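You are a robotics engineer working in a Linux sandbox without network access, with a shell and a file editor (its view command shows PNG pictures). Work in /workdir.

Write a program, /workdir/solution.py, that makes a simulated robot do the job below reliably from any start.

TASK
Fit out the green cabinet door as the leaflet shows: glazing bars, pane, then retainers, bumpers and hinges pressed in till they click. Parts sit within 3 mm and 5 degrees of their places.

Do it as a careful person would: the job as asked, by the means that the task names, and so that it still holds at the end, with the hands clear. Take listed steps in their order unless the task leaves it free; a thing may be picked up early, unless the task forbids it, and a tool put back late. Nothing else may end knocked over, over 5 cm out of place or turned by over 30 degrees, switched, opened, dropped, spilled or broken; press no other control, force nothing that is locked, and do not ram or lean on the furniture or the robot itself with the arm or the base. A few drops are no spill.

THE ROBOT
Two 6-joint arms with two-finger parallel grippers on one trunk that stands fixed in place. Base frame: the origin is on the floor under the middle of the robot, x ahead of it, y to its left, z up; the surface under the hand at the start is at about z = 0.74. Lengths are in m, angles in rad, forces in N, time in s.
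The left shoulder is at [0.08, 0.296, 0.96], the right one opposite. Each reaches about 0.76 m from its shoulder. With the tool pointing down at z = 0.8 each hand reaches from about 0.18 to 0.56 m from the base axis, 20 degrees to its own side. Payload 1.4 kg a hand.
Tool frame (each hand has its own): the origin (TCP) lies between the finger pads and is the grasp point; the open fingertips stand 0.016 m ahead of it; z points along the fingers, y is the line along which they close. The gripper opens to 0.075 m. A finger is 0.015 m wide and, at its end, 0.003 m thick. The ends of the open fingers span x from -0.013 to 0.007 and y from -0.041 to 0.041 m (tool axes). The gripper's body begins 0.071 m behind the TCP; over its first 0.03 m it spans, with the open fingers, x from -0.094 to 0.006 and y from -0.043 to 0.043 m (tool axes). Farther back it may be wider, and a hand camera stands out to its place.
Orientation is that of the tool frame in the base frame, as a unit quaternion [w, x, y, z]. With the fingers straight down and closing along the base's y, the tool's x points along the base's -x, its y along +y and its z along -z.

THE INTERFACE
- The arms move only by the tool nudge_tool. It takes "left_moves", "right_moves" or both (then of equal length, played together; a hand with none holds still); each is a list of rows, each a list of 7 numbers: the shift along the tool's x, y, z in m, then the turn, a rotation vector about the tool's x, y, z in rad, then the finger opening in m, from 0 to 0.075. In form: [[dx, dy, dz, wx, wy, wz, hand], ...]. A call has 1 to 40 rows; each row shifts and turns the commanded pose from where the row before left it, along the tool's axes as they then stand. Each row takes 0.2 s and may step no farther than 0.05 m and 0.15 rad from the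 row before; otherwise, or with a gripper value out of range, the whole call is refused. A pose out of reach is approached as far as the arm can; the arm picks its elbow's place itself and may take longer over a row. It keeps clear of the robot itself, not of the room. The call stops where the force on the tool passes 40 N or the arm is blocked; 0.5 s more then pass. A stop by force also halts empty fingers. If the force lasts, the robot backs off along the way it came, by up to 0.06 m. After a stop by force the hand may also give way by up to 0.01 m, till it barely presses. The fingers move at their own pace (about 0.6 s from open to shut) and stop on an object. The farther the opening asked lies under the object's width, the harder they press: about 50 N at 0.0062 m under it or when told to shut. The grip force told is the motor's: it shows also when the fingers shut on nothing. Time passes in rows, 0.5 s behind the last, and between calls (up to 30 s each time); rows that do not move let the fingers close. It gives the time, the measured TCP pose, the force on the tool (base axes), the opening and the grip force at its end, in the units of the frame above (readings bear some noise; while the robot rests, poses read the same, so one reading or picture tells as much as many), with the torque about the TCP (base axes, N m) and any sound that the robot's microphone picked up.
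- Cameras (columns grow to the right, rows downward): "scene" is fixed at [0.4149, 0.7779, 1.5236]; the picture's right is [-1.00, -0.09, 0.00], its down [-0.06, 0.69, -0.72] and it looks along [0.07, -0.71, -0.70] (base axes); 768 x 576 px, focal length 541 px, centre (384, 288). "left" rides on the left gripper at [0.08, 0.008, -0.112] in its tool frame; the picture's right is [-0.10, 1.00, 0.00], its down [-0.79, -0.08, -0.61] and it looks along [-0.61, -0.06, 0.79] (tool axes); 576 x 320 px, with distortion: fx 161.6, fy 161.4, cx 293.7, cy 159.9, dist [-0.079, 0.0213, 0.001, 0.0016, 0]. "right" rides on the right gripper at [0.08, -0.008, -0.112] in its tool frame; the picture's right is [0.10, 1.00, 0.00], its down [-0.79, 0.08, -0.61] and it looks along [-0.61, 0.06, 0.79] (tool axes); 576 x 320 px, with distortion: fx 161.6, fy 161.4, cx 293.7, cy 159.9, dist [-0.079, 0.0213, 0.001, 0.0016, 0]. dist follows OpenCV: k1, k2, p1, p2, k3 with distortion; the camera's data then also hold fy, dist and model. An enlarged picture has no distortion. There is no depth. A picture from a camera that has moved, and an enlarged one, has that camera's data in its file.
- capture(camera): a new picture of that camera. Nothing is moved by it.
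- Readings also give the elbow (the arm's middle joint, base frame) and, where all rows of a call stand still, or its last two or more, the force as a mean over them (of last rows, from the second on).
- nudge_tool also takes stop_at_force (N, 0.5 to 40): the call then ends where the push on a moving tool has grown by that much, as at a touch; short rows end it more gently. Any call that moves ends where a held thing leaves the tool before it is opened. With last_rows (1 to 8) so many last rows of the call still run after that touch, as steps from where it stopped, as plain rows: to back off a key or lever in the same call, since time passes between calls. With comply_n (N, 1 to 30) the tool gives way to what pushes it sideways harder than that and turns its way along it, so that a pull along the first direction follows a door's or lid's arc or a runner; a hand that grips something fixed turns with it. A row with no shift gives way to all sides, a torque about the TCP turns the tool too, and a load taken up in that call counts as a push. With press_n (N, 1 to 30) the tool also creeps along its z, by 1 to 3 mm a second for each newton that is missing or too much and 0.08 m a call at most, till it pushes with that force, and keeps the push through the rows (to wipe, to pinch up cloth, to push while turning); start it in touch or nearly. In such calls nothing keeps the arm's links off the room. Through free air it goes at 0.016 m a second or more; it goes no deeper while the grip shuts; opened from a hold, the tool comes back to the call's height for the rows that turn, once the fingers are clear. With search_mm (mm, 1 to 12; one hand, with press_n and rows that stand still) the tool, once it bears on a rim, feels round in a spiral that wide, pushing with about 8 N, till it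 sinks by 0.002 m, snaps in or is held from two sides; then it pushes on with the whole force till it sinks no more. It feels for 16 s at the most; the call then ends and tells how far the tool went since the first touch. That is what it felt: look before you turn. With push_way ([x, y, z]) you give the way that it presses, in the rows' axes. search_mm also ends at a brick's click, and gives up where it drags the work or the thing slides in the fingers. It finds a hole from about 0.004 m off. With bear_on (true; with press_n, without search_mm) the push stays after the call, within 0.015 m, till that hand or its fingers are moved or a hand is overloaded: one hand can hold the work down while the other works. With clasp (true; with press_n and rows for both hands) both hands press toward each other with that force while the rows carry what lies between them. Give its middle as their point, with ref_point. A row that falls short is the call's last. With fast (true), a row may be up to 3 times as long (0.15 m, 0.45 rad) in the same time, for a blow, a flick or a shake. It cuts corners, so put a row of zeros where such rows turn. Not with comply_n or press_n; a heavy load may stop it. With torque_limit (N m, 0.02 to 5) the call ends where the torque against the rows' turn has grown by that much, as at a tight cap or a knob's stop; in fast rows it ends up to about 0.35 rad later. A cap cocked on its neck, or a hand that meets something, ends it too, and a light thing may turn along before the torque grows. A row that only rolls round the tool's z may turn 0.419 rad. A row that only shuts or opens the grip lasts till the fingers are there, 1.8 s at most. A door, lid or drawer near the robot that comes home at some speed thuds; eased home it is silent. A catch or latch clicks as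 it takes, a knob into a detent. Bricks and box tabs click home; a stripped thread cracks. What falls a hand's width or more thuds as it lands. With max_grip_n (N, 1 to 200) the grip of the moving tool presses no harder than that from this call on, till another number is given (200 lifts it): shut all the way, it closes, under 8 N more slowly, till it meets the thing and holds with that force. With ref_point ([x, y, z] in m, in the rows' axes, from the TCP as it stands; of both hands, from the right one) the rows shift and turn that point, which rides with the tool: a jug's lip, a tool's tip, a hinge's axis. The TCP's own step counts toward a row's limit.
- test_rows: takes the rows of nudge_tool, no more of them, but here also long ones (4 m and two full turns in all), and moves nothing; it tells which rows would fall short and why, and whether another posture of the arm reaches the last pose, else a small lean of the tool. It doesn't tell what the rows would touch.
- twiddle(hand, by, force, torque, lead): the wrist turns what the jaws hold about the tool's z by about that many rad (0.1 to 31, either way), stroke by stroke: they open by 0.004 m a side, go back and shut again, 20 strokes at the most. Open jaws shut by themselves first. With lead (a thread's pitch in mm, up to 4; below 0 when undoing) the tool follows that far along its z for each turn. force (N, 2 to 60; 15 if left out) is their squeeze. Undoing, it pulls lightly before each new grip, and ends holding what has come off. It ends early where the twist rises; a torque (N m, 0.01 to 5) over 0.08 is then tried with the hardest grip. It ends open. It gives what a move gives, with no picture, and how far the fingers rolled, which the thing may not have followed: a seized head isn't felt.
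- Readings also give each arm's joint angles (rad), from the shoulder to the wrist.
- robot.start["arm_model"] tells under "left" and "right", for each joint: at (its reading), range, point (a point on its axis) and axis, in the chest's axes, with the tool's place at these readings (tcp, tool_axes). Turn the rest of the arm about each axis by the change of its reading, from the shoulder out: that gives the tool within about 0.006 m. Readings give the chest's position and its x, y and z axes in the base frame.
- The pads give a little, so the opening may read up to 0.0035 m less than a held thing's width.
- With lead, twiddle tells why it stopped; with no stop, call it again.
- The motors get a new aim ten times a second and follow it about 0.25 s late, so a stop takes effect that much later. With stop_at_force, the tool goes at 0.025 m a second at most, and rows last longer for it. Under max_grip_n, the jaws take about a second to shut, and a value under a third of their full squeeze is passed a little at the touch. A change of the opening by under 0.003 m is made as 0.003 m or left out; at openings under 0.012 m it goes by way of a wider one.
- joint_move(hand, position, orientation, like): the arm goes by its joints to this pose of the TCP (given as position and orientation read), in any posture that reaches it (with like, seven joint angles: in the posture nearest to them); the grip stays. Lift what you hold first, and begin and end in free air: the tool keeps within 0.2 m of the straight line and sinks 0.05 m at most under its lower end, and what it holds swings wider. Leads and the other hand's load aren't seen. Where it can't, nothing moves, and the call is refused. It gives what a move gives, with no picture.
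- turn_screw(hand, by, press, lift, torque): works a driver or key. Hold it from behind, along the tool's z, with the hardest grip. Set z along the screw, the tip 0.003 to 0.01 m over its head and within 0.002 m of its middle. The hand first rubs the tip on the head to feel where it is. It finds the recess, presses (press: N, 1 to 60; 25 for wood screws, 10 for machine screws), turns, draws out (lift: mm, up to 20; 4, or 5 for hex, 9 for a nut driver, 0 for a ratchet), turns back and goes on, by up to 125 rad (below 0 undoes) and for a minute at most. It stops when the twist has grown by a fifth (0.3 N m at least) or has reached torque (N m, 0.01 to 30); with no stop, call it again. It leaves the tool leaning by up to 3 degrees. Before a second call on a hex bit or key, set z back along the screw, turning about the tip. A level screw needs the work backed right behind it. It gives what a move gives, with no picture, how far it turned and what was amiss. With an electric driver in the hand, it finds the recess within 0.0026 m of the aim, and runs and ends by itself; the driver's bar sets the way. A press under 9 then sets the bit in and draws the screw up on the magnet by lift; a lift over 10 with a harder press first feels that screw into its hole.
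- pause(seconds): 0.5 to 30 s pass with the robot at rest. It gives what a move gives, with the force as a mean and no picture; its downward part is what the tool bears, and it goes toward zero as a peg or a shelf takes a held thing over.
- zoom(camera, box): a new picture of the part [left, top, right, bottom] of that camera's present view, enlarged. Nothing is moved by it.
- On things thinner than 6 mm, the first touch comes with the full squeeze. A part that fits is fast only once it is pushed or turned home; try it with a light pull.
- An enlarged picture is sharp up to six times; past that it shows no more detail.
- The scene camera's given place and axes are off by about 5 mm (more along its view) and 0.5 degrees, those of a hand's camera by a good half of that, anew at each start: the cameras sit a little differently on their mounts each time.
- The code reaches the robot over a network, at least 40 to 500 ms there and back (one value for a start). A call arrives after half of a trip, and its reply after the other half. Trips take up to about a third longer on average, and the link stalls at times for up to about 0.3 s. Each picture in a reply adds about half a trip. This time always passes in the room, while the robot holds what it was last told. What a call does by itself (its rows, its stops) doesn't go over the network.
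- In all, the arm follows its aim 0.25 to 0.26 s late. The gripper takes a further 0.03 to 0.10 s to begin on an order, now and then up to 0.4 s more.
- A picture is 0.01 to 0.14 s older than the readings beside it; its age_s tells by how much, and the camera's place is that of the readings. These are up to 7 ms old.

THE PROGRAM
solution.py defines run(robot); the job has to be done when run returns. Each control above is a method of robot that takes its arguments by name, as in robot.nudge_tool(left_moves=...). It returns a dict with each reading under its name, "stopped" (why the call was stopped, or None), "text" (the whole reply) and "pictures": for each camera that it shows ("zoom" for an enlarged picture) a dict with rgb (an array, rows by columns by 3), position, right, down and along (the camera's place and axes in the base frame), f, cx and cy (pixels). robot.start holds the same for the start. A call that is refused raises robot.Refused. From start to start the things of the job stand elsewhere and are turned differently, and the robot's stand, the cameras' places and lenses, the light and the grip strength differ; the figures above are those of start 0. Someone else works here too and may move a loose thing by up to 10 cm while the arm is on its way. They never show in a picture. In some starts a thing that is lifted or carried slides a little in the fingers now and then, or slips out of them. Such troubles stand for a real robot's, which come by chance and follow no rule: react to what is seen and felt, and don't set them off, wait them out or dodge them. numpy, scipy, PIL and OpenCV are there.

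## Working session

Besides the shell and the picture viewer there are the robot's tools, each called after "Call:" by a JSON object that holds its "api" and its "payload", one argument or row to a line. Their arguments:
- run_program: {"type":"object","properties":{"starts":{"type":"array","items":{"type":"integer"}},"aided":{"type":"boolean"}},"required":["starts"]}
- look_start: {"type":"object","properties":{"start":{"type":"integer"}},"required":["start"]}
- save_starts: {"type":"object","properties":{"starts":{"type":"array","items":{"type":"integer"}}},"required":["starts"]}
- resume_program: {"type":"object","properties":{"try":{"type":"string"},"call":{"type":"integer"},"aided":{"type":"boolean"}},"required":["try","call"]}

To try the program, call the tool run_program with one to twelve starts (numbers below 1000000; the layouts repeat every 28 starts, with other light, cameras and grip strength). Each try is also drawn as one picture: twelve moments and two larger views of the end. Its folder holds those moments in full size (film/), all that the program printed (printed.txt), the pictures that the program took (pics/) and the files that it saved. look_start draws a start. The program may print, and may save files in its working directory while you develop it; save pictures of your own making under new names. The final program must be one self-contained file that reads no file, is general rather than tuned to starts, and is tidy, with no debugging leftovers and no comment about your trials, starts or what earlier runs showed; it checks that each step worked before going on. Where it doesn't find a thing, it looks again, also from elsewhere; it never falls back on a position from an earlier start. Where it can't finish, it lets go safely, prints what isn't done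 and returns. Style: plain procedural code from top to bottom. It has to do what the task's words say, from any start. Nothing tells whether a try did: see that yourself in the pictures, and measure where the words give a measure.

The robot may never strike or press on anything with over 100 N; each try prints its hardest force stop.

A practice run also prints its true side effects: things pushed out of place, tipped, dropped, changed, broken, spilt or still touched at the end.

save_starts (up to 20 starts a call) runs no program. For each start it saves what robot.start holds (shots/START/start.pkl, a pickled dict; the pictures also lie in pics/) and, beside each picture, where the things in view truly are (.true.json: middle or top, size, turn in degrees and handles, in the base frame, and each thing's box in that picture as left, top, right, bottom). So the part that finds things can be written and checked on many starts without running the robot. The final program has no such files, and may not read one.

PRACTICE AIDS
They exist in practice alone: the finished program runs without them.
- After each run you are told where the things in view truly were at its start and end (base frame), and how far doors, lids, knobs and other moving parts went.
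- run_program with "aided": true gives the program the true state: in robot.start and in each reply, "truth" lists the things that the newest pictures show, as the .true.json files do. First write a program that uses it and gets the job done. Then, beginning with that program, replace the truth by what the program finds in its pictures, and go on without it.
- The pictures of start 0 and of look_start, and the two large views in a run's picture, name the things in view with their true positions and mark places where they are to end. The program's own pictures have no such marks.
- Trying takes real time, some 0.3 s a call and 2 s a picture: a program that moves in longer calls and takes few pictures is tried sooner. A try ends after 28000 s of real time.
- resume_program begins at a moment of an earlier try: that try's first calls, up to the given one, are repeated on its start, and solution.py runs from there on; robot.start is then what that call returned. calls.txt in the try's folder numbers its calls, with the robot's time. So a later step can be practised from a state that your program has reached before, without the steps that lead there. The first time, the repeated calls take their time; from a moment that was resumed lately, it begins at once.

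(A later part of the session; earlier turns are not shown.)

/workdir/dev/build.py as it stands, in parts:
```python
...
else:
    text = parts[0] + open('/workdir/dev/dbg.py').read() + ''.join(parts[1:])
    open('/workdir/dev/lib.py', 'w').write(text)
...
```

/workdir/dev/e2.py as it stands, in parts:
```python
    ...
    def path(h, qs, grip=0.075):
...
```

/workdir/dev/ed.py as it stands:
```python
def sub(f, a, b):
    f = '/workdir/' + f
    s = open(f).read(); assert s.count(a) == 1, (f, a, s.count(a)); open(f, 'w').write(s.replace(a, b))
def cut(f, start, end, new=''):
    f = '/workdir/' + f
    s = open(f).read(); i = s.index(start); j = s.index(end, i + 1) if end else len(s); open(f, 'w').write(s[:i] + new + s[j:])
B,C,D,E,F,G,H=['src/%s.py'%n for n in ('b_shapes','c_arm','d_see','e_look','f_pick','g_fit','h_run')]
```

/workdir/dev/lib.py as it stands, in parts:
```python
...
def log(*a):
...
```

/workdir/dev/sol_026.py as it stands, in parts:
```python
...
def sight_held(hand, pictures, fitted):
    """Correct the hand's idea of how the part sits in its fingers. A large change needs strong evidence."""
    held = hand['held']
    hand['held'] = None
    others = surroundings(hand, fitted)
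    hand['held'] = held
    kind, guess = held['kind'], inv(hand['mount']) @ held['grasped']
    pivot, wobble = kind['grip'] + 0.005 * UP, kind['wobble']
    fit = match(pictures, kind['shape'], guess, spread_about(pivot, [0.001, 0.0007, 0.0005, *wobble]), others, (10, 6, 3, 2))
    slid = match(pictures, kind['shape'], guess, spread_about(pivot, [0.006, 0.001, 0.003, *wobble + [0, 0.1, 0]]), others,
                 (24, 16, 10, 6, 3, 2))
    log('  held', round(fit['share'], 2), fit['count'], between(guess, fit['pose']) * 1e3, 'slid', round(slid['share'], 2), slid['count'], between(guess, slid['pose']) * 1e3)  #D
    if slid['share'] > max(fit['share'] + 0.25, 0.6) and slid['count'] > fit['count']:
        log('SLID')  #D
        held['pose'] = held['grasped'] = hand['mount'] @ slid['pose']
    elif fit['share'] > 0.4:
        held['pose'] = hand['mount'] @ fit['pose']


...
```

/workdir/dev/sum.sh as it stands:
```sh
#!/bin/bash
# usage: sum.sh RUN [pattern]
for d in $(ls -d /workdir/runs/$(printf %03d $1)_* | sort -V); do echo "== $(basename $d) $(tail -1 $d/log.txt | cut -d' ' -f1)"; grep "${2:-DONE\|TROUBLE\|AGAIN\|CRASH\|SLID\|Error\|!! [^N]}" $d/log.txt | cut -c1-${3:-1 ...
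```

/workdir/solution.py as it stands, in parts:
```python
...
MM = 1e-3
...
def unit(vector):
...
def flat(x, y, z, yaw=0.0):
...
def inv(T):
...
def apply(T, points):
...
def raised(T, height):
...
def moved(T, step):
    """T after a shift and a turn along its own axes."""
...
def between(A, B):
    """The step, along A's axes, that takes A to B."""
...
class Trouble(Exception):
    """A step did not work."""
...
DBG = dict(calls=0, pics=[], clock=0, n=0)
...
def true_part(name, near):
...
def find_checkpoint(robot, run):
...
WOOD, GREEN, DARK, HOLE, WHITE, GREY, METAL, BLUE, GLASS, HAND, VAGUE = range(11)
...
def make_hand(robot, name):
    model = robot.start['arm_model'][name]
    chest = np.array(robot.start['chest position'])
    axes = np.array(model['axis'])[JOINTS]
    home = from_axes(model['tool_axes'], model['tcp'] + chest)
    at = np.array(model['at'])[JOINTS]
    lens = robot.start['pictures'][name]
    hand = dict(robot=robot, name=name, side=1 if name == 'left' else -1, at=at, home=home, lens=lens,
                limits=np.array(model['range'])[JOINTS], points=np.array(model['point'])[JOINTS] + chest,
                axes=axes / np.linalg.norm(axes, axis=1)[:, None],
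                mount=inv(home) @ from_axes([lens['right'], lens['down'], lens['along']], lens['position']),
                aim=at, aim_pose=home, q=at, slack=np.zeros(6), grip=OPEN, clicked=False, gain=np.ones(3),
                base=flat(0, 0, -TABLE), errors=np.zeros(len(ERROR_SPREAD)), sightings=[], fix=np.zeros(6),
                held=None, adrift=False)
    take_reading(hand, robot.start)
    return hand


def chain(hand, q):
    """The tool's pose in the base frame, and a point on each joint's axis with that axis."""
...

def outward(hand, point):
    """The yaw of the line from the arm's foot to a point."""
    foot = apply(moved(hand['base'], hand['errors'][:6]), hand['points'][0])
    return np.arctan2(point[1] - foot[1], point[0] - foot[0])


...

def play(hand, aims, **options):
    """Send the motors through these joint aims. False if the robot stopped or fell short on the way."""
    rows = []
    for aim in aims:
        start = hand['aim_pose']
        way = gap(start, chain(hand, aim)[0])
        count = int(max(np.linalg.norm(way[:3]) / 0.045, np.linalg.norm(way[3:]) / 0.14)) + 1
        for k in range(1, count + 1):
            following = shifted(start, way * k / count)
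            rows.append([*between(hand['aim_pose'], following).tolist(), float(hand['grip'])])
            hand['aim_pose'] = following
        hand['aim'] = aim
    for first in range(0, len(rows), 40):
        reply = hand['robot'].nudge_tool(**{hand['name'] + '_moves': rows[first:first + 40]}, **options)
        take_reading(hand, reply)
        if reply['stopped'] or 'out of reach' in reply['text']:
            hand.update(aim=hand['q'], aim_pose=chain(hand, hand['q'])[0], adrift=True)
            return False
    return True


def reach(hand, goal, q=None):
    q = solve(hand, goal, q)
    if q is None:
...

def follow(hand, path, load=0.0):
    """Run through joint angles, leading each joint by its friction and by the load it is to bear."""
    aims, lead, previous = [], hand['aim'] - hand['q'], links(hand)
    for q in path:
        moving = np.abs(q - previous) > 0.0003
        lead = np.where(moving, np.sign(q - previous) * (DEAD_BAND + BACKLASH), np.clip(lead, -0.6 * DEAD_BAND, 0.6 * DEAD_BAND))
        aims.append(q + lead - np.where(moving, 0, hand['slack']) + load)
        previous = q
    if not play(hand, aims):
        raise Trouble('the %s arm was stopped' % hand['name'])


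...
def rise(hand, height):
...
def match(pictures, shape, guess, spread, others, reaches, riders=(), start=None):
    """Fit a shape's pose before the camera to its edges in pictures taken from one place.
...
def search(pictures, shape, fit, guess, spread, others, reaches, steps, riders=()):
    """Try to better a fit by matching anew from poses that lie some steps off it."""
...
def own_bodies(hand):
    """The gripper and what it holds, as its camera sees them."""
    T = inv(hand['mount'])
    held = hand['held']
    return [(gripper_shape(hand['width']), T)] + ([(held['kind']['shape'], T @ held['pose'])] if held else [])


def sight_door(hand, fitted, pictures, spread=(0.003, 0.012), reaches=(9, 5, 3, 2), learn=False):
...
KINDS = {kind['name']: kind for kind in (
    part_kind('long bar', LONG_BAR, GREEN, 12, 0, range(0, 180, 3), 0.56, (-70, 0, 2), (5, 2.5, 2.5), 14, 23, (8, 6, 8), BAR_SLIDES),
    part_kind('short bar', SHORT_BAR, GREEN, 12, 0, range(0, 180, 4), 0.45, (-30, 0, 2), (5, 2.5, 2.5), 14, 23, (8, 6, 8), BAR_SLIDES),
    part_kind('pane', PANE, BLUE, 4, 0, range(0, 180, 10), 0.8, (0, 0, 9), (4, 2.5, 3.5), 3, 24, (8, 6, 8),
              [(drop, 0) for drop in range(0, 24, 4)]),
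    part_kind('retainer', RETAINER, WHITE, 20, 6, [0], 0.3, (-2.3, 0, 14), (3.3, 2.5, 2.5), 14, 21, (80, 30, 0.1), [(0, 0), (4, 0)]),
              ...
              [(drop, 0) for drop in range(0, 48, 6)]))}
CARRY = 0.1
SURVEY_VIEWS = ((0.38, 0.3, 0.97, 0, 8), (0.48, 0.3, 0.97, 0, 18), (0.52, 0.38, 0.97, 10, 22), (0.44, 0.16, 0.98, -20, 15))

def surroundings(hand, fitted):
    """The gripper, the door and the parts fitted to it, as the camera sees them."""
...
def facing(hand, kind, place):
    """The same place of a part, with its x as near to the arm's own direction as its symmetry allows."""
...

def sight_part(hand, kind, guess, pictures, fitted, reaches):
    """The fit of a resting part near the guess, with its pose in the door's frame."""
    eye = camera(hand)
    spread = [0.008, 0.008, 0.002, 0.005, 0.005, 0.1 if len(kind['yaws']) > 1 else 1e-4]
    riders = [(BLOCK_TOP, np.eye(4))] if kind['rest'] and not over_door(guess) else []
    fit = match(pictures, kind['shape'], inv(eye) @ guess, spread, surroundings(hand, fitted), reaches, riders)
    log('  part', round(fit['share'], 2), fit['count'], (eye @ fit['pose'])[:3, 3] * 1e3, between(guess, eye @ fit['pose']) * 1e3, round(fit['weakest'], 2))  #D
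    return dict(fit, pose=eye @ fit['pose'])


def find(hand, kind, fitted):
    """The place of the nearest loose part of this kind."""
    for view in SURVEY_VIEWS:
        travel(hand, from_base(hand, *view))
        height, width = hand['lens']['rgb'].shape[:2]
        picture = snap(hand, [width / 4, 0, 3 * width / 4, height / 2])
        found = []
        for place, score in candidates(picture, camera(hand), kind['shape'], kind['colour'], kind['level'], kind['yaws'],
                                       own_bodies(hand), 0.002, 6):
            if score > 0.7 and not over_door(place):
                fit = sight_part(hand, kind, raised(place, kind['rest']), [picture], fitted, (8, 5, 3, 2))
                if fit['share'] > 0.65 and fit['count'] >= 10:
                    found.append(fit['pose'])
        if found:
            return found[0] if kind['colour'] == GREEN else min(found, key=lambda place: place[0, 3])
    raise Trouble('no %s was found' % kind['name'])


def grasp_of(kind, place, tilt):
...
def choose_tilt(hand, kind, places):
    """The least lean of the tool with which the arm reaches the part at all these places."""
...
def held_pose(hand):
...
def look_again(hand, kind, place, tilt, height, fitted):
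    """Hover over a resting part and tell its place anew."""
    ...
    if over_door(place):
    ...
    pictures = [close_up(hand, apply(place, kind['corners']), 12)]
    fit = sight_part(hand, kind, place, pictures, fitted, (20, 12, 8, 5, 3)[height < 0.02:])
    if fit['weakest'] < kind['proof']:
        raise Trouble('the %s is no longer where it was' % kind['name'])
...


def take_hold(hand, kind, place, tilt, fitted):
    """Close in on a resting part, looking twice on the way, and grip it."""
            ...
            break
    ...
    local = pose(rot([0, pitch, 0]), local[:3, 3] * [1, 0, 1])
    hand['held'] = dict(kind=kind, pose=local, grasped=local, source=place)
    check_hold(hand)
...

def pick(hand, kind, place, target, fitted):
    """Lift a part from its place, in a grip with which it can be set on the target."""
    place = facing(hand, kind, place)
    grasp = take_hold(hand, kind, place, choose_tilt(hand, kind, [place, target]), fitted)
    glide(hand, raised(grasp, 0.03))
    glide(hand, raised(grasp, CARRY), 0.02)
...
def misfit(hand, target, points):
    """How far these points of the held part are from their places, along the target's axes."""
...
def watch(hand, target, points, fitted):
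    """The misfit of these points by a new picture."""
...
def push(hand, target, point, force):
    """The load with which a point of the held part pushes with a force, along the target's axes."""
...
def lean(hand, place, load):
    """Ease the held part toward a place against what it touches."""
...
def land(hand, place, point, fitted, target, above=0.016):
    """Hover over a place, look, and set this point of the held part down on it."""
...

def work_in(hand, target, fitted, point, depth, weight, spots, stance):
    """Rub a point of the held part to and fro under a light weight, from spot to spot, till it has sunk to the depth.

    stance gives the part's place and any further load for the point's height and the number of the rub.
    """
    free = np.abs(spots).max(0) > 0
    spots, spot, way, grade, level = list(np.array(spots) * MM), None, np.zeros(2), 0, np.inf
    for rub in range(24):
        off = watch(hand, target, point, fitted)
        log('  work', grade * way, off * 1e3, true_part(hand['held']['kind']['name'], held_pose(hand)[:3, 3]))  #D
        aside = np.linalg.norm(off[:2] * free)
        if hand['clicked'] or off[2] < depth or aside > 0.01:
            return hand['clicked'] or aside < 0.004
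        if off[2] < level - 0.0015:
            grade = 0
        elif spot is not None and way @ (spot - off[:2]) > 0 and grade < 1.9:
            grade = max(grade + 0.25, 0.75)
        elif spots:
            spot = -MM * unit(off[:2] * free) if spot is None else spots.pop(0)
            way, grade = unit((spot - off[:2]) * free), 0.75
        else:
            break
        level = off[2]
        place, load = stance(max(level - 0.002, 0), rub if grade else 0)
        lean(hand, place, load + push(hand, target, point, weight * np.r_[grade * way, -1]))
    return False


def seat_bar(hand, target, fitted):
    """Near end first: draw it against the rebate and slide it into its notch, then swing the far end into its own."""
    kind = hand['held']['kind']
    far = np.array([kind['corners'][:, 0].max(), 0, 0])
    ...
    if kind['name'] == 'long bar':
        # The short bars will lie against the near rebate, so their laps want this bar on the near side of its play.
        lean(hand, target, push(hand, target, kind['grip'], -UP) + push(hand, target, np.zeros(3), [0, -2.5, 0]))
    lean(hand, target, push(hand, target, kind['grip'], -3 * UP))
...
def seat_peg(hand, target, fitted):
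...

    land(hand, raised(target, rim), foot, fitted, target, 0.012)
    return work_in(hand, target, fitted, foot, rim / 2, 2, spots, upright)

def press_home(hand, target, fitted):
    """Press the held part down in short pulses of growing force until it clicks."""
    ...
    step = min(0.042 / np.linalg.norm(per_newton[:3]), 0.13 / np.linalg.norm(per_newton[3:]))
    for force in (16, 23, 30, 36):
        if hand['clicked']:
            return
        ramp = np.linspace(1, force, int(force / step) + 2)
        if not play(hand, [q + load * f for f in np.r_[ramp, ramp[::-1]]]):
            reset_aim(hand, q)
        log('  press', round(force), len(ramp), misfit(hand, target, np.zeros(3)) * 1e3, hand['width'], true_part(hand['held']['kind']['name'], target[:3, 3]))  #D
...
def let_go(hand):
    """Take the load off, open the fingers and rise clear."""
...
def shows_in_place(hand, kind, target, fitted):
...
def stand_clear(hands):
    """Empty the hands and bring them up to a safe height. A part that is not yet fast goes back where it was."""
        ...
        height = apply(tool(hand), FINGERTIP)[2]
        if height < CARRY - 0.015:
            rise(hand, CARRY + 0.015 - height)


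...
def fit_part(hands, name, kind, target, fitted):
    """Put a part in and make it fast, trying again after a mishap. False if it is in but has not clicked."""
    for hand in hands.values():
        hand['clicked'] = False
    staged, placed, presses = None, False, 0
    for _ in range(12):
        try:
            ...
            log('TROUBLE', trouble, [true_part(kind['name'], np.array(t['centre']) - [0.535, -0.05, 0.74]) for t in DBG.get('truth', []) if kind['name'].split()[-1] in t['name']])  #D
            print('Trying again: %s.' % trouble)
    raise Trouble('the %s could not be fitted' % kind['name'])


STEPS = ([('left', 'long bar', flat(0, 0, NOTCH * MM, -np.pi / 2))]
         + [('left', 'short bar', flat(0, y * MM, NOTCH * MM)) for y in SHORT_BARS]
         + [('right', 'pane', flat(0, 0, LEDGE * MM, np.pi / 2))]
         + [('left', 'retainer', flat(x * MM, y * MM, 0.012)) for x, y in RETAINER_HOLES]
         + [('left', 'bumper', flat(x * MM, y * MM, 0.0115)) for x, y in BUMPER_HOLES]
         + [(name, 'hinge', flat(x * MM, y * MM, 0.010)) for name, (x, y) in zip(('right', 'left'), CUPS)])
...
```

```bash
cd /workdir; dev/sum.sh 27 "TROUBLE the [^hr]\|AGAIN\|SLID\|thud\|force on" 150 | grep -v "arm was stopped \['-214"; echo; grep -B3 -A3 "left arm was stopped" runs/027_start1/log.txt | cut -c1-260 | head -8;  grep -B8 "not in the fingers" runs/027_start1/log.txt | cut -c1-200
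```

```text
== 027_start0 644/948s
585/860s SLID hinge [2. 0.2 -3.1 0.9 -26.7 0.6]
== 027_start1 
57/100s TROUBLE the long bar is no longer where it was ['-100 271 6 y0 t0', '-39 303 6 y-88 t0', '-45 219 6 y-93 t0']
182/290s AGAIN
235/370s TROUBLE the left arm was stopped ['-1 0 11 y-90 t0', '-69 284 6 y-96 t0', '-1 -41 11 y-90 t0']
238/374s TROUBLE the short bar is not in the fingers ['-1 0 11 y-90 t0', '-69 284 6 y-96 t0', '-1 -41 11 y-90 t0']
== 027_start11 808/1292s
201/318s AGAIN
621/996s AGAIN
676/1074s AGAIN
== 027_start12 
113/170s TROUBLE the short bar is no longer where it was ['0 1 11 y-90 t0', '-25 297 6 y-82 t0', '-100 341 6 y-105 t0']
== 027_start14 
240/391s SLID pane [-0.7 0.4 -6.8 1.9 -1.3 -0.3]
340/571s PRESS AGAIN
496/843s SLID bumper [1.9 -0.4 -0.3 6.1 -44.6 -0. ]
535/906s SLID hinge [1.1 0.1 -4.8 5.2 -45.2 -5.3]
== 027_start15 
311/430s AGAIN
== 027_start16 
184/237s AGAIN
248/307s AGAIN
331/404s SLID short bar [-0.1 0.2 -10. -0.3 70.9 4.3]
331/404s TROUBLE the short bar has slid too far in the fingers ['-1 1 11 y-90 t0', '-7 42 26 y-91 t3', '-1 -40 11 y-90 t0']
426/524s AGAIN
496/611s SLID pane [-0.6 0.3 -3.6 -0.5 -1.9 0.9]
== 027_start17 
== 027_start18 
391/681s SLID retainer [0.4 -0.2 2. 3. 10.7 0. ]
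483/844s PRESS AGAIN
502/877s PRESS AGAIN
521/910s PRESS AGAIN
== 027_start19 
198/258s AGAIN
543/749s PRESS AGAIN

232/364s  grasp miss [1.4 -0.2 0.2]
233/366s  width 0.0129 56.0 [-18. 0.3 31.2]
235/370s  !! stopped in row 5 (left hand): the held thing left the tool; the commanded pose is now the measured one []
235/370s TROUBLE the left arm was stopped ['-1 0 11 y-90 t0', '-69 284 6 y-96 t0', '-1 -41 11 y-90 t0']
238/374s TROUBLE the short bar is not in the fingers ['-1 0 11 y-90 t0', '-69 284 6 y-96 t0', '-1 -41 11 y-90 t0']
244/382s  part 0.96 87 [-71. 286.9 -0.1] [-3.2 0.6 -0.1 -0.1 -0.2 31.1] 0.83
244/382s PICK left short bar [-71. 286.9 -0.1] yaw -6 tilt 29
226/352s  part 0.98 83 [-41.1 306. -0.2] [2.9 -1.1 -0.2 -0. 0.3 -36.5] 0.86
226/352s PICK left short bar [-41.1 306. -0.2] yaw 2 tilt 29
229/359s  part 0.99 319 [-42.7 305.5 -1.5] [-1.6 -0.5 -1.2 0.5 1.3 -2.5] 0.97
231/361s  part 0.98 249 [-43.7 305.5 -1. ] [-1. 0. 0.5 0.9 2.8 1.5] 0.97
232/364s  grasp miss [1.4 -0.2 0.2]
233/366s  width 0.0129 56.0 [-18. 0.3 31.2]
235/370s  !! stopped in row 5 (left hand): the held thing left the tool; the commanded pose is now the measured one []
235/370s TROUBLE the left arm was stopped ['-1 0 11 y-90 t0', '-69 284 6 y-96 t0', '-1 -41 11 y-90 t0']
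238/374s TROUBLE the short bar is not in the fingers ['-1 0 11 y-90 t0', '-69 284 6 y-96 t0', '-1 -41 11 y-90 t0']
```

```bash
cd /workdir; awk '/CHECKPOINT carried9/,/CHECKPOINT done10/' runs/027_start18/log.txt | grep -v " door \| part " | cut -c1-170
```

```text
464/811s CHECKPOINT carried9 464
465/813s  hover [-1. 0.5 3.4 -11.4 -0.7 4.2]
467/813s  held 0.99 79 [1.1 -0.1 0.2 13.7 -21.1 0. ] slid 0.99 79 [1.1 -0.1 0.2 13.7 -21.1 0. ]
467/813s  at [1. 0.3 22.8 1.1 -1. -9.8] truth -105 155 47 y-138 t1 est [-103.9 154.8 45.2] 0
470/820s  work [0. 0.] [0.8 -0.2 6.1] -105 155 30 y-137 t2
472/823s  work [0. 0.] [-0.1 0.4 2.7] -106 156 26 y-138 t1
474/826s  press 16 3 [0.6 0.4 0.7] 0.0147 -106 155 24 y-138 t1
475/829s  press 23 4 [0.9 0.2 0.8] 0.0147 -105 155 24 y-138 t1
476/832s  press 30 5 [0.6 -0.7 0.6] 0.0147 -105 155 24 y-138 t1
477/835s  press 36 6 [1.1 -0.5 0.9] 0.0147 -105 155 24 y-138 t1
482/840s INSPECT bumper 1.0 0.98 98 [0.4 -0.2 0.9 0. -0.1 0. ] -106 155 24 y-137 t0
483/844s PRESS AGAIN
483/844s PICK left bumper [-105. 155. 11.5] yaw -28 tilt 29
492/856s  grasp miss [-2.4 0.2 -2.4]
493/858s  width 0.015 52.2 [7.1 -0.3 27.5]
495/861s  press 16 4 [-0.3 0.9 1.8] 0.015 -105 155 24 y-137 t1
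496/863s  press 23 4 [-0.4 0.5 1.8] 0.015 -105 155 24 y-137 t1
497/866s  press 30 5 [-0.6 0.2 1.7] 0.0144 -105 155 24 y-137 t1
498/870s  press 36 6 [-0.4 0.2 1.6] 0.0147 -105 155 24 y-137 t0
502/877s PRESS AGAIN
502/877s PICK left bumper [-105. 155. 11.5] yaw -28 tilt 29
511/889s  grasp miss [-2.2 0.5 -2.4]
512/890s  width 0.015 51.8 [7.3 -0.4 27.4]
514/894s  press 16 4 [-0.4 0.5 1.8] 0.0147 -106 156 24 y-133 t1
515/896s  press 23 4 [-0.5 0.8 1.6] 0.0147 -105 156 24 y-133 t0
516/899s  press 30 5 [-0.2 0.6 1.4] 0.0147 -105 156 24 y-133 t0
517/902s  press 36 6 [-0.1 0.6 1.6] 0.0147 -105 155 24 y-133 t0
521/910s PRESS AGAIN
521/910s PICK left bumper [-105. 155. 11.5] yaw -28 tilt 29
524/914s  hover [2.3 -4.1 6. -12.3 1.7 -3.8]
530/922s  grasp miss [-2. 0.3 -3.3]
537/932s  grasp miss [2.9 -0.5 0.5]
538/934s  width 0.0144 51.9 [13.4 0.5 27.4]
540/937s  press 16 4 [-0.5 0.8 2. ] 0.0144 -105 155 24 y-130 t0
541/939s  press 23 4 [-0.5 0.8 2.1] 0.0144 -105 155 24 y-130 t0
542/942s  press 30 5 [-0.3 0.8 1.9] 0.0144 -105 155 24 y-130 t0
543/946s  press 36 6 [-0.5 0.4 1.6] 0.0144 -105 155 24 y-130 t0
547/952s DONE bumper -106 155 24 y-130 t0
547/952s CHECKPOINT done10 547
```

```bash
cd /workdir; cat > dev/clicks.py <<'E'
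import re,glob,sys
for r in sys.argv[1].split(','):
  for f in sorted(glob.glob('/workdir/runs/%03d_*/log.txt'%int(r)),key=lambda f:int(f.split('start')[1].split('/')[0])):
    out=[]; cur=''; 
    for l in open(f):
        if ' press ' in l: cur=cur.rstrip('0123456789')+l.split()[2] if not cur.endswith(('b','F')) else cur+l.split()[2]
        if 'PRESS AGAIN' in l: cur+='+'
        if '!!' in l and 'blocked' in l: cur=cur.rstrip('0123456789')+'b'
        if '!!' in l and 'force on' in l: cur=cur.rstrip('0123456789')+'F'
        if ' DONE' in l:
            if any(k in l for k in ('retainer','bumper','hinge')): out.append((cur or '0').ljust(9))
            cur=''
    print(f[14:25].ljust(12),*out)
E
python3 dev/clicks.py 26,27; grep -h "!!" runs/027_start18/log.txt | cut -c1-200 | head -5
```

```text
026_start6/  bbb36     bb30      30        30        16        16        23        b23      
026_start7/  b23       16        23        23        23        30        16        16       
026_start8/  b23       23        30        23        23        30        b30       16       
026_start9/  b23       16        23        23        b23       16        b30       23       
026_start10  23        16        23        23        16        23        b30       b30      
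026_start11  16        b30       23        23        23        23       
026_start12  16        23        30        b36       bb36      16       
026_start13  16        bbbb36    23        16        b30       36        23        b30      
027_start0/  b30       bb30      16        30        16        16        23        23       
027_start1/  16        23        16        30        b30       30       
027_start11  16        b23       16        30        23        23        23        23       
027_start12  16        23        30        30        bb36      16       
027_start14  16        bb36+bb36 30        30        b30       23       
027_start15  16        23        23        30        16        23       
027_start16 
027_start17 
027_start18  16        23        b36       23        b30       36+36+36+36
027_start19  b30       16        23        23        b30       36+36    
293/507s  !! None ['heard: snap']
330/576s  !! None ['heard: snap']
363/637s  !! stopped in row 9 (left hand): the arm was blocked; the commanded pose is now the measured one ['heard: snap']
401/700s  !! None ['heard: snap']
440/770s  !! stopped in row 10 (left hand): the arm was blocked; the commanded pose is now the measured one ['heard: snap']
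```

```bash
cd /workdir; cat > /tmp/p2.py <<'E'
import sys; sys.path.insert(0,'/workdir/dev')
from ed import *
sub(C,"def play(hand, aims, **options):","def play(hand, aims, fast=False):")
sub(C,"np.linalg.norm(way[3:]) / 0.14)) + 1","np.linalg.norm(way[3:]) / 0.14) / (3 if fast else 1)) + 1")
sub(C,"rows[first:first + 40]}, **options)","rows[first:first + 40]}, fast=fast)")
sub(C,"""            hand.update(aim=hand['q'], aim_pose=chain(hand, hand['q'])[0], adrift=True)
            return False
    return True
""","""            hand.update(aim=hand['q'], aim_pose=chain(hand, hand['q'])[0], adrift=True)
            if 'left the tool' in reply['text']:
                hand['held'] = None
                raise Trouble('a part slipped out of the %s hand' % hand['name'])
            return False
    return True
""")
sub(C,"def follow(hand","""def has_room(hand, goals):
    \"\"\"Whether the arm keeps clear of the robot's own body through these poses.\"\"\"
    poses = [hand['aim_pose']] + [chain(hand, reach(hand, goal, hand['at']))[0] for goal in goals]
    rows = [[*between(A, B).tolist(), float(hand['grip'])] for A, B in zip(poses, poses[1:])]
    DBG['calls'] += 1  #D
    return 'body' not in hand['robot'].test_rows(**{hand['name'] + '_moves': rows})['text']


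def follow(hand""")
sub(F,"""def sight_part(hand, kind, guess, pictures, fitted, reaches):
    \"\"\"The fit of a resting part near the guess, with its pose in the door's frame.\"\"\"""","""def sight_part(hand, kind, guess, pictures, fitted, reaches, steps=()):
    \"\"\"The fit of a resting part near the guess, with its pose in the door's frame.\"\"\"""")
sub(F,"""    fit = match(pictures, kind['shape'], inv(eye) @ guess, spread, surroundings(hand, fitted), reaches, riders)
""","""    others = surroundings(hand, fitted)
    fit = match(pictures, kind['shape'], inv(eye) @ guess, spread, others, reaches, riders)
    if fit['weakest'] < kind['proof'] + 0.1:
        fit = search(pictures, kind['shape'], fit, inv(eye) @ guess, spread, others, reaches, steps, riders)
""")
sub(F,"""    fit = sight_part(hand, kind, place, pictures, fitted, (20, 12, 8, 5, 3)[height < 0.02:])
""","""    steps = np.diag([0.008, 0.005, 0.004, 0, 0, 0])[[2, 0, 1]] * (0.5 if height < 0.02 else 1)
    fit = sight_part(hand, kind, place, pictures, fitted, (20, 12, 8, 5, 3)[height < 0.02:], steps)
""")
sub(F,"""            return found[0] if kind['colour'] == GREEN else min(found, key=lambda place: place[0, 3])
""","""            if kind['colour'] != GREEN:
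                found.sort(key=lambda place: np.linalg.norm(place[:2, 3] - foot_of(hand)))
            return found[hand['mishaps'] // 2 % len(found)]
""")
sub(F,'''"""The place of the nearest loose part of this kind."""''','''"""The place of a loose part of this kind: the nearest one, or after some mishaps another."""''')
sub(C,'''def outward(hand, point):
    """The yaw of the line from the arm's foot to a point."""
    foot = apply(moved(hand['base'], hand['errors'][:6]), hand['points'][0])
    return np.arctan2(point[1] - foot[1], point[0] - foot[0])
''','''def foot_of(hand):
    return apply(moved(hand['base'], hand['errors'][:6]), hand['points'][0])[:2]


def outward(hand, point):
    """The yaw of the line from the arm's foot to a point."""
    x, y = point[:2] - foot_of(hand)
    return np.arctan2(y, x)
''')
sub(C,"held=None, adrift=False)","held=None, adrift=False, mishaps=0)")
sub(F,'''def pick(hand, kind, place, target, fitted):
    """Lift a part from its place, in a grip with which it can be set on the target."""
    place = facing(hand, kind, place)
    grasp = take_hold(hand, kind, place, choose_tilt(hand, kind, [place, target]), fitted)
''','''def choose_grasp(hand, kind, place, target):
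    """Near the robot's body the gripper has no room: it then takes a round part from the side, and a bar farther out."""
    ways = [(kind, place)]
    if len(kind['yaws']) == 1:
        ways += [(kind, place @ flat(0, 0, 0, hand['side'] * turn)) for turn in (0.25, 0.5, 0.75, 1)]
    elif kind['colour'] == GREEN:
        ways += [(dict(kind, grip=kind['grip'] + [0.05, 0, 0]), place)]
    for kind, place in ways:
        tilt = choose_tilt(hand, kind, [place, target])
        if has_room(hand, [grasp_of(kind, place @ flat(-0.015, 0, height), tilt) for height in (CARRY, -0.01)]):
            return kind, place, tilt
    raise Trouble('the %s lies too near the robot' % kind['name'])


def pick(hand, kind, place, target, fitted):
    """Lift a part from its place, in a grip with which it can be set on the target."""
    grasp = take_hold(hand, *choose_grasp(hand, kind, facing(hand, kind, place), target), fitted)
''')
sub(G,"""    for force in (16, 23, 30, 36):
        if hand['clicked']:
            return
        ramp = np.linspace(1, force, int(force / step) + 2)
        if not play(hand, [q + load * f for f in np.r_[ramp, ramp[::-1]]]):
""","""    for force in (16, 23, 30, 37, 44, 51):
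        if hand['clicked']:
            return
        # A soft arm that bears hard for long counts as blocked, so the harder pulses are the quicker ones.
        fast = force > 25
        ramp = np.linspace(1, force, int(force / step / (3 if fast else 1)) + 2)
        if not play(hand, [q + load * f for f in np.r_[ramp, ramp[::-1]]], fast):
""")
sub(H,"""        if height < CARRY - 0.015:
            rise(hand, CARRY + 0.015 - height)
""","""        if height < CLEAR - 0.015:
            rise(hand, CLEAR - height)
""")
sub(F,"CARRY = 0.1\n","CARRY = 0.1   # how high a part is lifted\nCLEAR = 0.16  # the height of the fingertips at which an empty hand may travel\n")
sub(H,"        hand['clicked'] = False\n","        hand.update(clicked=False, mishaps=0)\n")
sub(H,"            print('Trying again: %s.' % trouble)\n","            print('Trying again: %s.' % trouble)\n            for hand in hands.values():\n                hand['mishaps'] += 1\n")
sub(H,"for _ in range(12):","for _ in range(10):")
E
python3 /tmp/p2.py; cat > dev/e18.py <<'E'


def run(robot):
    state = find_checkpoint(robot, RUN)
    hands = DBG['hands'] = dict(left=state[0], right=state[1])
    for hand in hands.values():
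        hand.setdefault('mishaps', 0); hand.setdefault('clicked', False)
    fitted = state[-1]
    if len(state) == 4:
        hand = [h for h in hands.values() if h['held']][0]
        kind, target = hand['held']['kind'], state[2]
        seat = {GREEN: seat_bar, BLUE: seat_pane}.get(kind['colour'], seat_peg)
        for _ in range(4):
            if seat(hand, target, fitted) or hand['clicked']:
                break
            log('AGAIN')
        if seat is seat_peg:
            press_home(hand, target, fitted)
        let_go(hand)
        shows_in_place(hand, kind, target, fitted)
        fitted.append((kind['shape'], target))
    for name, part, target in STEPS[len(fitted):][:MORE]:
        fit_part(hands, name, KINDS[part], target, fitted)
    stand_clear(hands)
E
cat > dev/res.sh <<'E'
#!/bin/bash
# usage: res.sh RUN MORE   -> solution.py that resumes from a checkpoint of RUN and does MORE further steps
echo "RUN, MORE = $1, $2" > /tmp/par.py; cd /workdir; python3 dev/build.py dev dev/e18.py /tmp/par.py
E
chmod +x dev/res.sh; dev/res.sh 27 2; grep "CHECKPOINT carried5" runs/027_start14/log.txt; grep "CHECKPOINT done4" runs/027_start1[67]/log.txt
```

```text
1467 lines
319/536s CHECKPOINT carried5 319
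runs/027_start16/log.txt:516/643s CHECKPOINT done4 516
runs/027_start17/log.txt:281/390s CHECKPOINT done4 281
```

Call:
{"api": "resume_program", "payload": {
  "try": "027_start18",
  "call": 464,
  "aided": true
}}

```text
start 18: the program ran to its end; ended at 1064 s after 152 calls; force stops 0; side effects: none; picture: runs/029_start18/film.png
truly, at the start (base frame, m): long glazing bar middle [0.48, 0.181, 0.746], turned 4.0 degrees; short glazing bar middle [0.465, 0.231, 0.746], turned -94.0 degrees; short glazing bar middle [0.439, 0.272, 0.746], turned -87.0 degrees; clear pane middle [0.596, -0.376, 0.757], turned 21.0 degrees; glass retainer middle [0.426, 0.412, 0.758], turned -104.0 degrees; glass retainer middle [0.476, 0.4, 0.758], turned -104.0 degrees; glass retainer middle [0.527, 0.388, 0.758], turned -104.0 degrees; glass retainer middle [0.414, 0.366, 0.758], turned -104.0 degrees; stem bumper middle [0.465, 0.353, 0.757], turned -104.0 degrees; stem bumper middle [0.515, 0.341, 0.757], turned -104.0 degrees; cup hinge middle [0.61, 0.251, 0.78], turned -86.0 degrees; cup hinge middle [0.689, 0.256, 0.78], turned -100.0 degrees; green door frame middle [0.535, -0.05, 0.751], turned -90.0 degrees; fittings block middle [0.471, 0.377, 0.748], turned -104.0 degrees
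truly, at the end (base frame, m): long glazing bar middle [0.534, -0.05, 0.751], turned -90.0 degrees; short glazing bar middle [0.535, -0.091, 0.751], turned -90.0 degrees; short glazing bar middle [0.535, -0.009, 0.751], turned -90.0 degrees; clear pane middle [0.535, -0.05, 0.774], turned 90.0 degrees; glass retainer middle [0.621, -0.05, 0.765], turned -153.0 degrees; glass retainer middle [0.534, 0.087, 0.765], turned -143.0 degrees; glass retainer middle [0.447, -0.05, 0.765], turned -158.0 degrees; glass retainer middle [0.535, -0.187, 0.765], turned -162.0 degrees; stem bumper middle [0.43, -0.205, 0.763], turned -166.0 degrees; stem bumper middle [0.429, 0.105, 0.763], turned -138.0 degrees; cup hinge middle [0.642, -0.16, 0.79], turned -90.0 degrees; cup hinge middle [0.642, 0.06, 0.79], turned -90.0 degrees; leaflet middle [0.846, 0.014, 0.873], turned -90.0 degrees; green door frame middle [0.534, -0.05, 0.751], turned -90.0 degrees; fittings block middle [0.468, 0.377, 0.748], turned -104.0 degrees
```

```bash
cd /workdir; grep -v " door \| part \| work \|hover" runs/029_start18/log.txt | cut -c1-170
```

```text
0/0s restore (np.float64(0.0007039170387846405), '/workdir/runs/027_start18/ck_carried9.pkl')
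467/814s  held 1.0 80 [1.2 -0.1 0.2 13. -26. 0. ] slid 1.0 80 [1.2 -0.1 0.2 13. -26. 0. ]
467/814s  at [0.9 0.1 22.4 -2.1 -8.1 -1.9] truth -106 155 46 y-138 t1 est [-104.2 154.8 44.8] 0
481/837s  press 16 3 [0.7 0.4 1.4] 0.0147 -106 155 24 y-138 t2
482/840s  press 23 4 [0.8 -0.5 1.4] 0.0147 -106 155 24 y-138 t2
483/842s  press 30 3 [0.8 -0.5 1.3] 0.0147 -106 155 24 y-138 t2
484/844s  press 37 3 [1.1 -0.5 1. ] 0.0147 -105 155 24 y-138 t2
485/846s  !! None ['heard: snap']
485/846s  press 44 3 [0.8 -0.8 -0.2] 0.0147 -106 155 23 y-138 t0
490/851s INSPECT bumper 1.0 0.98 93 [-0.1 -0.1 0.3 0. -0. -0. ] -106 155 23 y-138 t0
497/862s PICK left hinge [72.2 307.6 0.1] yaw 4 tilt 29
507/880s  grasp miss [1.1 -0.2 0.3]
508/882s  width 0.0173 52.0 [28.1 0.4 44.7]
511/885s  held 0.95 99 [-0.7 0.2 -0.3 4.6 5.8 -3.6] slid 0.95 99 [-0.7 0.2 -0.3 4.6 5.8 -3.6]
511/885s  up [68.5 304.5 129.6] 2 truth 69 302 129 y-87 t1
517/895s  held 0.57 76 [-0.8 0.2 -0.1 3.8 4.6 -3.4] slid 0.6 79 [-1. 0.2 -0.2 4.2 16. -3.3]
517/895s  at [-3.3 2. 9.9 9.9 9.9 -5.9] truth -108 72 70 y-90 t1 est [-108.2 71.6 71.6] 1
523/908s STAGED [-104.6 68.5 22. ] -104 70 62 y-90 t0
527/916s PICK right hinge [-104.6 68.5 22. ] yaw 0 tilt 35
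537/934s  grasp miss [-1.1 -0.7 -2.5]
538/935s  width 0.0173 52.4 [27.3 1. 41.5]
541/938s  held 0.62 61 [0.1 0.5 0.2 4.4 4. -1. ] slid 0.63 59 [-0.1 0.5 0.2 3.8 10.9 -1.8]
541/938s  up [-106. 67.8 158.8] 1 truth -107 68 155 y-90 t1
543/944s CHECKPOINT carried10 543
546/947s  held 0.98 131 [-0.2 0.4 0.1 6.3 10.8 -0.6] slid 0.98 131 [-0.2 0.4 0.1 6.3 10.8 -0.6]
546/947s  at [-4.8 0.7 17.1 2.8 25.6 -7.2] truth 103 -109 65 y-90 t1 est [103.3 -109.4 66.8] 1
562/974s  press 16 5 [-0.8 -0.7 3. ] 0.0173 107 -109 52 y-90 t0
563/977s  press 23 6 [-0.6 -0.5 2. ] 0.0173 107 -109 52 y-90 t0
564/979s  !! None ['heard: snap']
564/979s  press 30 3 [-0.9 -0.6 1.2] 0.0173 107 -110 50 y-90 t0
569/984s INSPECT hinge 0.85 0.52 94 [0.8 0.2 0.4 -0.4 -0.5 6. ] 107 -110 50 y-90 t0
570/988s DONE hinge 107 -110 50 y-90 t0
570/988s CHECKPOINT done11 570
577/999s PICK left hinge [149.7 311.2 0.1] yaw -11 tilt 42
586/1016s  grasp miss [-1.6 0.2 -4.4]
587/1017s  width 0.0173 52.0 [28.6 -0. 37.6]
590/1021s  held 0.5 58 [-0.6 0.3 -0.1 2. 4.5 -1.2] slid 0.54 60 [-0.8 0.4 -0.3 2.8 15.9 -0.5]
590/1021s  up [152.3 309.1 131.8] 1 truth 151 306 131 y-100 t1
592/1026s  travel lead [6.8 17.9 -25.9 11.4 17.7 9.5]
592/1026s CHECKPOINT carried11 592
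595/1028s  held 0.91 126 [-0.9 0.3 -0.2 3.6 12.1 -0.6] slid 0.91 126 [-0.9 0.3 -0.2 3.6 12.1 -0.6]
595/1028s  at [-5. 0.5 20.5 2.5 28.1 -5.4] truth 102 110 70 y-90 t1 est [103.1 110.4 70.2] 2
609/1052s  press 16 5 [0.1 0. 2.6] 0.0173 107 110 52 y-90 t0
610/1056s  !! None ['heard: snap']
610/1056s  press 23 7 [0.4 -0.1 1.7] 0.0173 107 110 50 y-90 t0
615/1060s INSPECT hinge 0.9 0.69 98 [1.6 -0.2 0.5 -0.4 0.8 3. ] 107 110 50 y-90 t0
616/1064s DONE hinge 107 110 50 y-90 t0
616/1064s CHECKPOINT done12 616
```

```bash
cd /workdir; cat > dev/again.py <<'E'
import re,glob,sys
pat=sys.argv[2] if len(sys.argv)>2 else ''
for r in sys.argv[1].split(','):
  for f in sorted(glob.glob('/workdir/runs/%03d_*/log.txt'%int(r))):
    buf=[]; kind=''
    for l in open(f):
        if 'PICK' in l: kind=' '.join(l.split('PICK')[1].split('[')[0].split())
        if ' at [' in l: buf=['at '+' '.join(l.split('truth')[1].split()[:5])+' est '+l.split('est')[1].strip()]
        if ' work ' in l:
            g,o=re.findall(r'\[([^\]]*)\]',l)[:2]; t=l.split(']')[-1].split()
            buf.append('%s>%s(%s)'%(','.join('%g'%float(x) for x in g.split()),','.join('%.0f'%float(x) for x in o.split()),','.join(t[:3])))
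        if ' seated' in l or ' seen ' in l: buf.append(l.split('s ',1)[1].strip())
        if 's AGAIN' in l and pat in kind:
            b=buf if len(buf)<12 else buf[:5]+['..%d..'%(len(buf)-11)]+buf[-6:]
            print(f[14:25],l.split('/')[0],kind,*b); print()
E
python3 dev/again.py 27
```

```text
027_start1/ 182 left short bar at 0 -36 33 y-90 t4 est [-0.3 -36.1 33.6] 4 0,0>5,-4,16(4,-44,34) 0,0>-1,0,12(-1,-41,28) 0,0>-0,0,9(-1,-40,28) 0,0>0,1,5(-1,-40,25) ..19.. -0,1.7>0,0,11(0,-41,17) -0,2>0,0,11(0,-41,17) -0,-0.7>0,-0,11(0,-41,17) -0,-1>0,-1,11(0,-41,17) -0,-1.2>0,-1,11(0,-41,17) -0,-1.5>0,-1,11(0,-41,17)

027_start11 201 left short bar at 2 -40 45 y-91 t5 est [2.2 -40.3 44.8] 5 0,0>5,-3,11(4,-43,30) 0,0>4,-3,11(2,-43,32) -0,0.7>3,-1,11(1,-41,32) -0,1>0,1,10(-2,-40,30) ..20.. -0,-1>1,0,11(0,-40,17) -0,-1.2>1,0,11(0,-41,17) -0,-1.5>1,-0,11(0,-41,17) -0,-1.7>1,-0,10(0,-41,17) -0,-2>1,-0,10(0,-41,17) -0,0.7>1,0,10(0,-41,17)

027_start11 621 left bumper at -107 155 43 y-123 t1 est [-106. 154.9 43. ] 1 0,0>4,0,10(-102,154,33) 0,0>4,0,11(-102,154,33) -0.7,-0>4,0,11(-102,154,33) -1,-0>4,0,11(-102,154,33) ..14.. -0.4,0.7>2,0,10(-104,155,33) -0.5,0.9>1,0,10(-104,155,33) -0.6,1.1>1,1,10(-104,155,33) -0.7,1.3>2,1,10(-104,156,33) -0.8,1.5>2,1,10(-104,156,33) -1,1.8>2,2,10(-103,156,33)

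027_start11 676 left bumper at -105 157 44 y-122 t0 est [-104.6 156.2 43.9] 0 0,0>4,-0,10(-102,153,33) 0,0>4,0,10(-102,153,33) -0.7,-0>3,-0,10(-102,154,33) -1,-0>3,0,10(-103,154,33) ..14.. -0.8,1>2,0,10(-103,155,33) -0.9,1.2>2,1,10(-103,155,33) -1.1,1.4>2,1,10(-103,156,33) -1.2,1.6>2,2,10(-103,156,33) -0.3,-0.7>2,2,10(-103,157,33) -0.3,-0.9>2,2,10(-103,156,33)

027_start15 311 left retainer at -3 -137 45 y-147 t0 est [-2.6 -135. 46.1] 0 0,0>2,2,11(2,-138,35) 0,0>1,2,11(2,-138,35) -0.2,-0.7>0,-5,11(-4,-143,35) 0.3,0.7>1,7,11(5,-136,35) -0.3,-0.7>2,-2,11(0,-142,35) -0.4,-0.9>0,-5,11(-4,-144,35) -0,0.7>-2,2,11(0,-138,35) 0.2,-0.7>0,-4,11(-3,-143,35) 0.5,0.5>2,3,11(3,-140,35) 0.7,0.7>3,10,11(9,-136,35)

027_start16 184 left short bar at 1 -40 43 y-90 t5 est [1.8 -39.7 42.9] 5 0,0>8,-4,11(6,-44,31) 0,0>6,-4,11(4,-43,33) -0,0.7>4,-1,11(2,-41,32) -0,1>1,0,9(-1,-40,29) ..19.. -0,-0.7>1,0,11(0,-41,17) -0,-1>1,-0,11(0,-41,17) -0,-1.2>1,-1,10(0,-41,17) -0,-1.5>1,-1,10(0,-41,17) -0,-1.7>1,-1,10(0,-41,17) -0,-2>1,-1,10(0,-41,17)

027_start16 248 left short bar at 0 -44 46 y-90 t5 est [0.6 -44.1 45.1] 5 0,0>5,1,11(3,-39,30) 0,0>4,1,11(2,-39,32) -0,-0.7>1,-0,8(-2,-40,28) -0,-0>1,1,2(-1,-40,24) ..18.. -0,2>1,0,10(0,-40,17) -0,-0.7>0,-0,10(-1,-40,17) -0,-1>1,-1,10(0,-41,17) -0,-1.2>0,-1,9(-1,-41,17) -0,-1.5>0,-1,9(-1,-41,17) -0,-1.7>1,-1,10(0,-41,17)

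027_start16 426 left short bar at 2 42 46 y-90 t5 est [3.3 41.7 45.4] 5 0,0>5,-1,12(4,41,30) 0,0>5,-1,12(3,41,32) -0,0.7>0,-0,10(-2,43,30) -0,0>1,0,7(-2,42,27) ..19.. -0,-1.5>1,-1,10(0,41,17) -0,-1.7>1,-1,10(0,41,17) -0,-2>1,-1,10(0,41,17) -0,0.7>0,-1,10(-1,41,17) -0,1>1,-0,10(0,42,17) -0,1.2>1,-0,10(0,42,17)

027_start19 198 left short bar at 1 -37 35 y-90 t5 est [1.1 -37.1 34.8] 5 0,0>7,-4,18(6,-45,37) 0,0>-1,0,14(-2,-40,29) 0,0>-0,0,6(-1,-39,24) 0,0>0,1,0(-1,-39,22) ..18.. 0,-1>-0,-0,11(0,-41,17) 0,-1.2>-0,-1,11(0,-41,17) 0,-1.5>-0,-0,11(0,-41,17) 0,-1.7>-0,-0,10(0,-41,17) 0,-2>-0,-1,11(0,-41,17) 0,0.7>-0,-0,11(0,-41,17)
```

```bash
cd /workdir; cat > dev/rubs.py <<'E'
import re,glob,sys
# heights seen during each seating attempt
pat=sys.argv[2]
for r in sys.argv[1].split(','):
  for f in sorted(glob.glob('/workdir/runs/%03d_*/log.txt'%int(r))):
    out=[]; kind=''
    for l in open(f):
        if 'PICK' in l: kind=' '.join(l.split('PICK')[1].split('[')[0].split())
        if pat not in kind: continue
        if ' at [' in l: out.append([])
        if ' work ' in l and out: out[-1].append(float(re.findall(r'\[([^\]]*)\]',l)[1].split()[2]))
    def brief(h):
        if 'bar' not in pat: return str(len(h))
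        k=next((i for i in range(1,len(h)) if h[i-1]<3),len(h))
        return '%d+%d+%d'%(k,sum(x>11.6 for x in h[k:]),sum(8<x<=11.6 for x in h[k:]))
    print(f[14:25],*map(brief,out),end=' | ')
E
python3 dev/rubs.py 21,26,27 "short bar"; grep -c "near side of its play" dev/sol_021.py dev/sol_026.py; grep -c "draw = 2" dev/sol_021.py
```

```text
021_start1/ 8+4+1 4+5+0 6+7+1 2+4+1 | 021_start2/ 4+5+10 5+5+1 | 021_start3/ 5+5+1 5+5+3 | 021_start4/ 5+12+12 4+8+1 5+6+1 | 021_start5/ 5+5+2 2+6+1 | 021_start6/ | 026_start10 4+12+2 2+5+2 | 026_start11 6+6+15 5+3+2 | 026_start12 5+24+0 6+5+19 5+10+2 3+7+2 4+4+2 | 026_start13 6+4+1 6+5+2 | 026_start6/ 5+6+1 6+4+1 | 026_start7/ 5+6+1 6+4+1 | 026_start8/ 6+7+17 2+4+3 23+0+0 | 026_start9/ 6+5+1 2+5+1 | 027_start0/ 2+4+1 6+7+2 | 027_start1/ 5+7+17 4+4+3 8+5+2 | 027_start11 6+9+15 2+4+1 6+9+2 | 027_start12 4+6+1 4+6+1 | 027_start14 4+6+1 5+6+1 | 027_start15 5+4+1 5+5+2 | 027_start16 5+7+17 4+9+15 5+12+4 5+8+16 6+6+1 | 027_start17 6+4+2 5+6+4 | 027_start18 4+3+2 5+3+2 | 027_start19 4+7+17 5+3+1 2+3+1 | dev/sol_021.py:1
dev/sol_026.py:1
1
```

```bash
cd /workdir; for k in retainer bumper hinge; do python3 dev/rubs.py 26,27 $k | sed 's/0[0-9]*_start//g'; echo; done; python3 - <<'E'
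import re,glob,collections,numpy as np
D=collections.defaultdict(list)
for f in sorted(glob.glob('/workdir/runs/02[67]_*/log.txt')):
    k=0; first=False
    for l in open(f):
        if ' DONE' in l: k+=1
        if ' at [' in l: first=True
        if ' work ' in l and first:
            first=False; D[k].append([float(x) for x in re.findall(r'\[([^\]]*)\]',l)[1].split()])
np.set_printoptions(precision=1,suppress=True)
for k in sorted(D): A=np.array(D[k]); print(k,len(A),'mean',A.mean(0),'sd',A.std(0))
E
```

```text
10 5 2 1 2 | 11 9 2 2 2 | 12 2 2 1 4 | 13 2 4 6 2 | 6/ 2 6 2 2 | 7/ 6 2 5 4 | 8/ 2 4 5 2 | 9/ 2 2 2 5 | 0/ 4 3 13 2 | 1/ 2 2 5 1 | 11 7 2 9 2 | 12 4 2 2 3 | 14 4 2 2 2 | 15 10 19 2 2 2 | 16 | 17 | 18 2 3 2 3 | 19 2 2 5 2 | 
10 2 2 | 11 2 2 | 12 2 3 | 13 2 16 | 6/ 2 24 8 | 7/ 2 15 | 8/ 1 3 | 9/ 2 16 | 0/ 2 9 | 1/ 3 2 | 11 2 24 24 3 | 12 4 2 | 14 2 1 | 15 2 3 | 16 | 17 | 18 3 2 | 19 3 2 | 
10 0 1 2 | 11 0 24 24 24 24 24 0 | 12 0 24 24 24 24 24 | 13 0 4 2 | 6/ 0 2 2 | 7/ 0 2 2 | 8/ 0 2 2 | 9/ 0 2 4 | 0/ 0 2 4 | 1/ 0 | 11 0 2 2 | 12 0 | 14 0 | 15 0 | 16 | 17 | 18 0 | 19 0 | 
0 18 mean [ 3.7  1.6 11.2] sd [1.  1.2 1.8]
1 27 mean [ 5.2 -1.7 12.2] sd [1.  1.4 1.9]
2 19 mean [ 4.6 -1.8 11.4] sd [1.2 1.  1.1]
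4 17 mean [1.  0.1 9.1] sd [1.7 0.5 1.9]
5 16 mean [ 1.1 -0.1  8.9] sd [1.3 0.5 1.7]
6 16 mean [ 1.2 -0.2  9. ] sd [1.2 0.8 1.9]
7 16 mean [ 1.2 -0.   8.5] sd [1.1 0.5 1.8]
8 16 mean [ 1.6 -0.2  9.1] sd [1.3 0.6 1.5]
9 19 mean [ 1.4 -0.   8.5] sd [1.8 0.3 2. ]
10 18 mean [ 0.9 -0.  18.3] sd [2.  1.  9.4]
11 8 mean [ 1.4 -0.1 10.6] sd [1.7 0.9 1.8]
```

```bash
cd /workdir; cat > /tmp/p3.py <<'E'
import sys; sys.path.insert(0,'/workdir/dev')
from ed import *
cut(G,"def work_in","def seat_bar",'''def work_in(hand, target, fitted, point, depth, weight, spots, stance):
    """Rub a point of the held part to and fro under a light weight, from spot to spot, till it has sunk to the depth.

    stance gives the part's place and any further load for the point's height and the number of the rub.
    """
    free = np.abs(spots).max(0) > 0
    spots, spot, way, grade, gentle, level = list(np.array(spots) * MM), None, np.zeros(2), 0, 0.75, np.inf
    for rub in range(20):
        off = watch(hand, target, point, fitted)
        log('  work', grade * way, off * 1e3, true_part(hand['held']['kind']['name'], held_pose(hand)[:3, 3]))  #D
        aside = np.linalg.norm(off[:2] * free)
        if hand['clicked'] or off[2] < depth or aside > 0.01:
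            return hand['clicked'] or aside < 0.004
        ahead = 0 if spot is None else way @ (spot - off[:2])
        if off[2] < level - 0.0015:
            grade = 0
        elif ahead > 0 and grade < 1.9:
            grade = max(grade + 0.25, gentle)
        elif spots:
            spot = -MM * unit(off[:2] * free) if spot is None else spots.pop(0)
            gentle *= 0.6 if ahead < -0.002 else 1
            way, grade = unit((spot - off[:2]) * free), gentle
        else:
            break
        level = off[2]
        place, load = stance(max(level - 0.002, 0), rub if grade else 0)
        lean(hand, place, load + push(hand, target, point, weight * np.r_[grade * way, -1 + 0.6 * max(grade - 1, 0)]))
    return False


''')
sub(G,"""        # The short bars will lie against the near rebate, so their laps want this bar on the near side of its play.
""","""        # The short bars come down tipped, which shifts their laps outward, so leave this bar on the far side of its play.
""")
sub(G,"np.zeros(3), [0, -2.5, 0]","np.zeros(3), [0, 2.5, 0]")
sub(G,"""    land(hand, raised(target, rim), foot, fitted, target, 0.012)
""","""    held = hand['held']
    land(hand, target @ flat(*held['allowance'], rim), foot, fitted, target, 0.012)
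    held['allowance'] = np.clip(held['allowance'] - 0.5 * misfit(hand, target, foot)[:2], -0.003, 0.003)
""")
sub(F,"grasped=local, source=place)","grasped=local, source=place, allowance=np.array([-0.0007, 0]))")
sub(H,"    for _ in range(4):\n        if seat(","    for _ in range(8 if seat is seat_peg else 4):\n        if seat(")
E
python3 /tmp/p3.py; sed -i "s/hand.setdefault('mishaps', 0); /hand.setdefault('mishaps', 0); hand['held'] and hand['held'].setdefault('allowance', np.zeros(2)); /" dev/e18.py; python3 dev/build.py dev; cp solution.py dev/sol_030.py
```

```text
1446 lines
```

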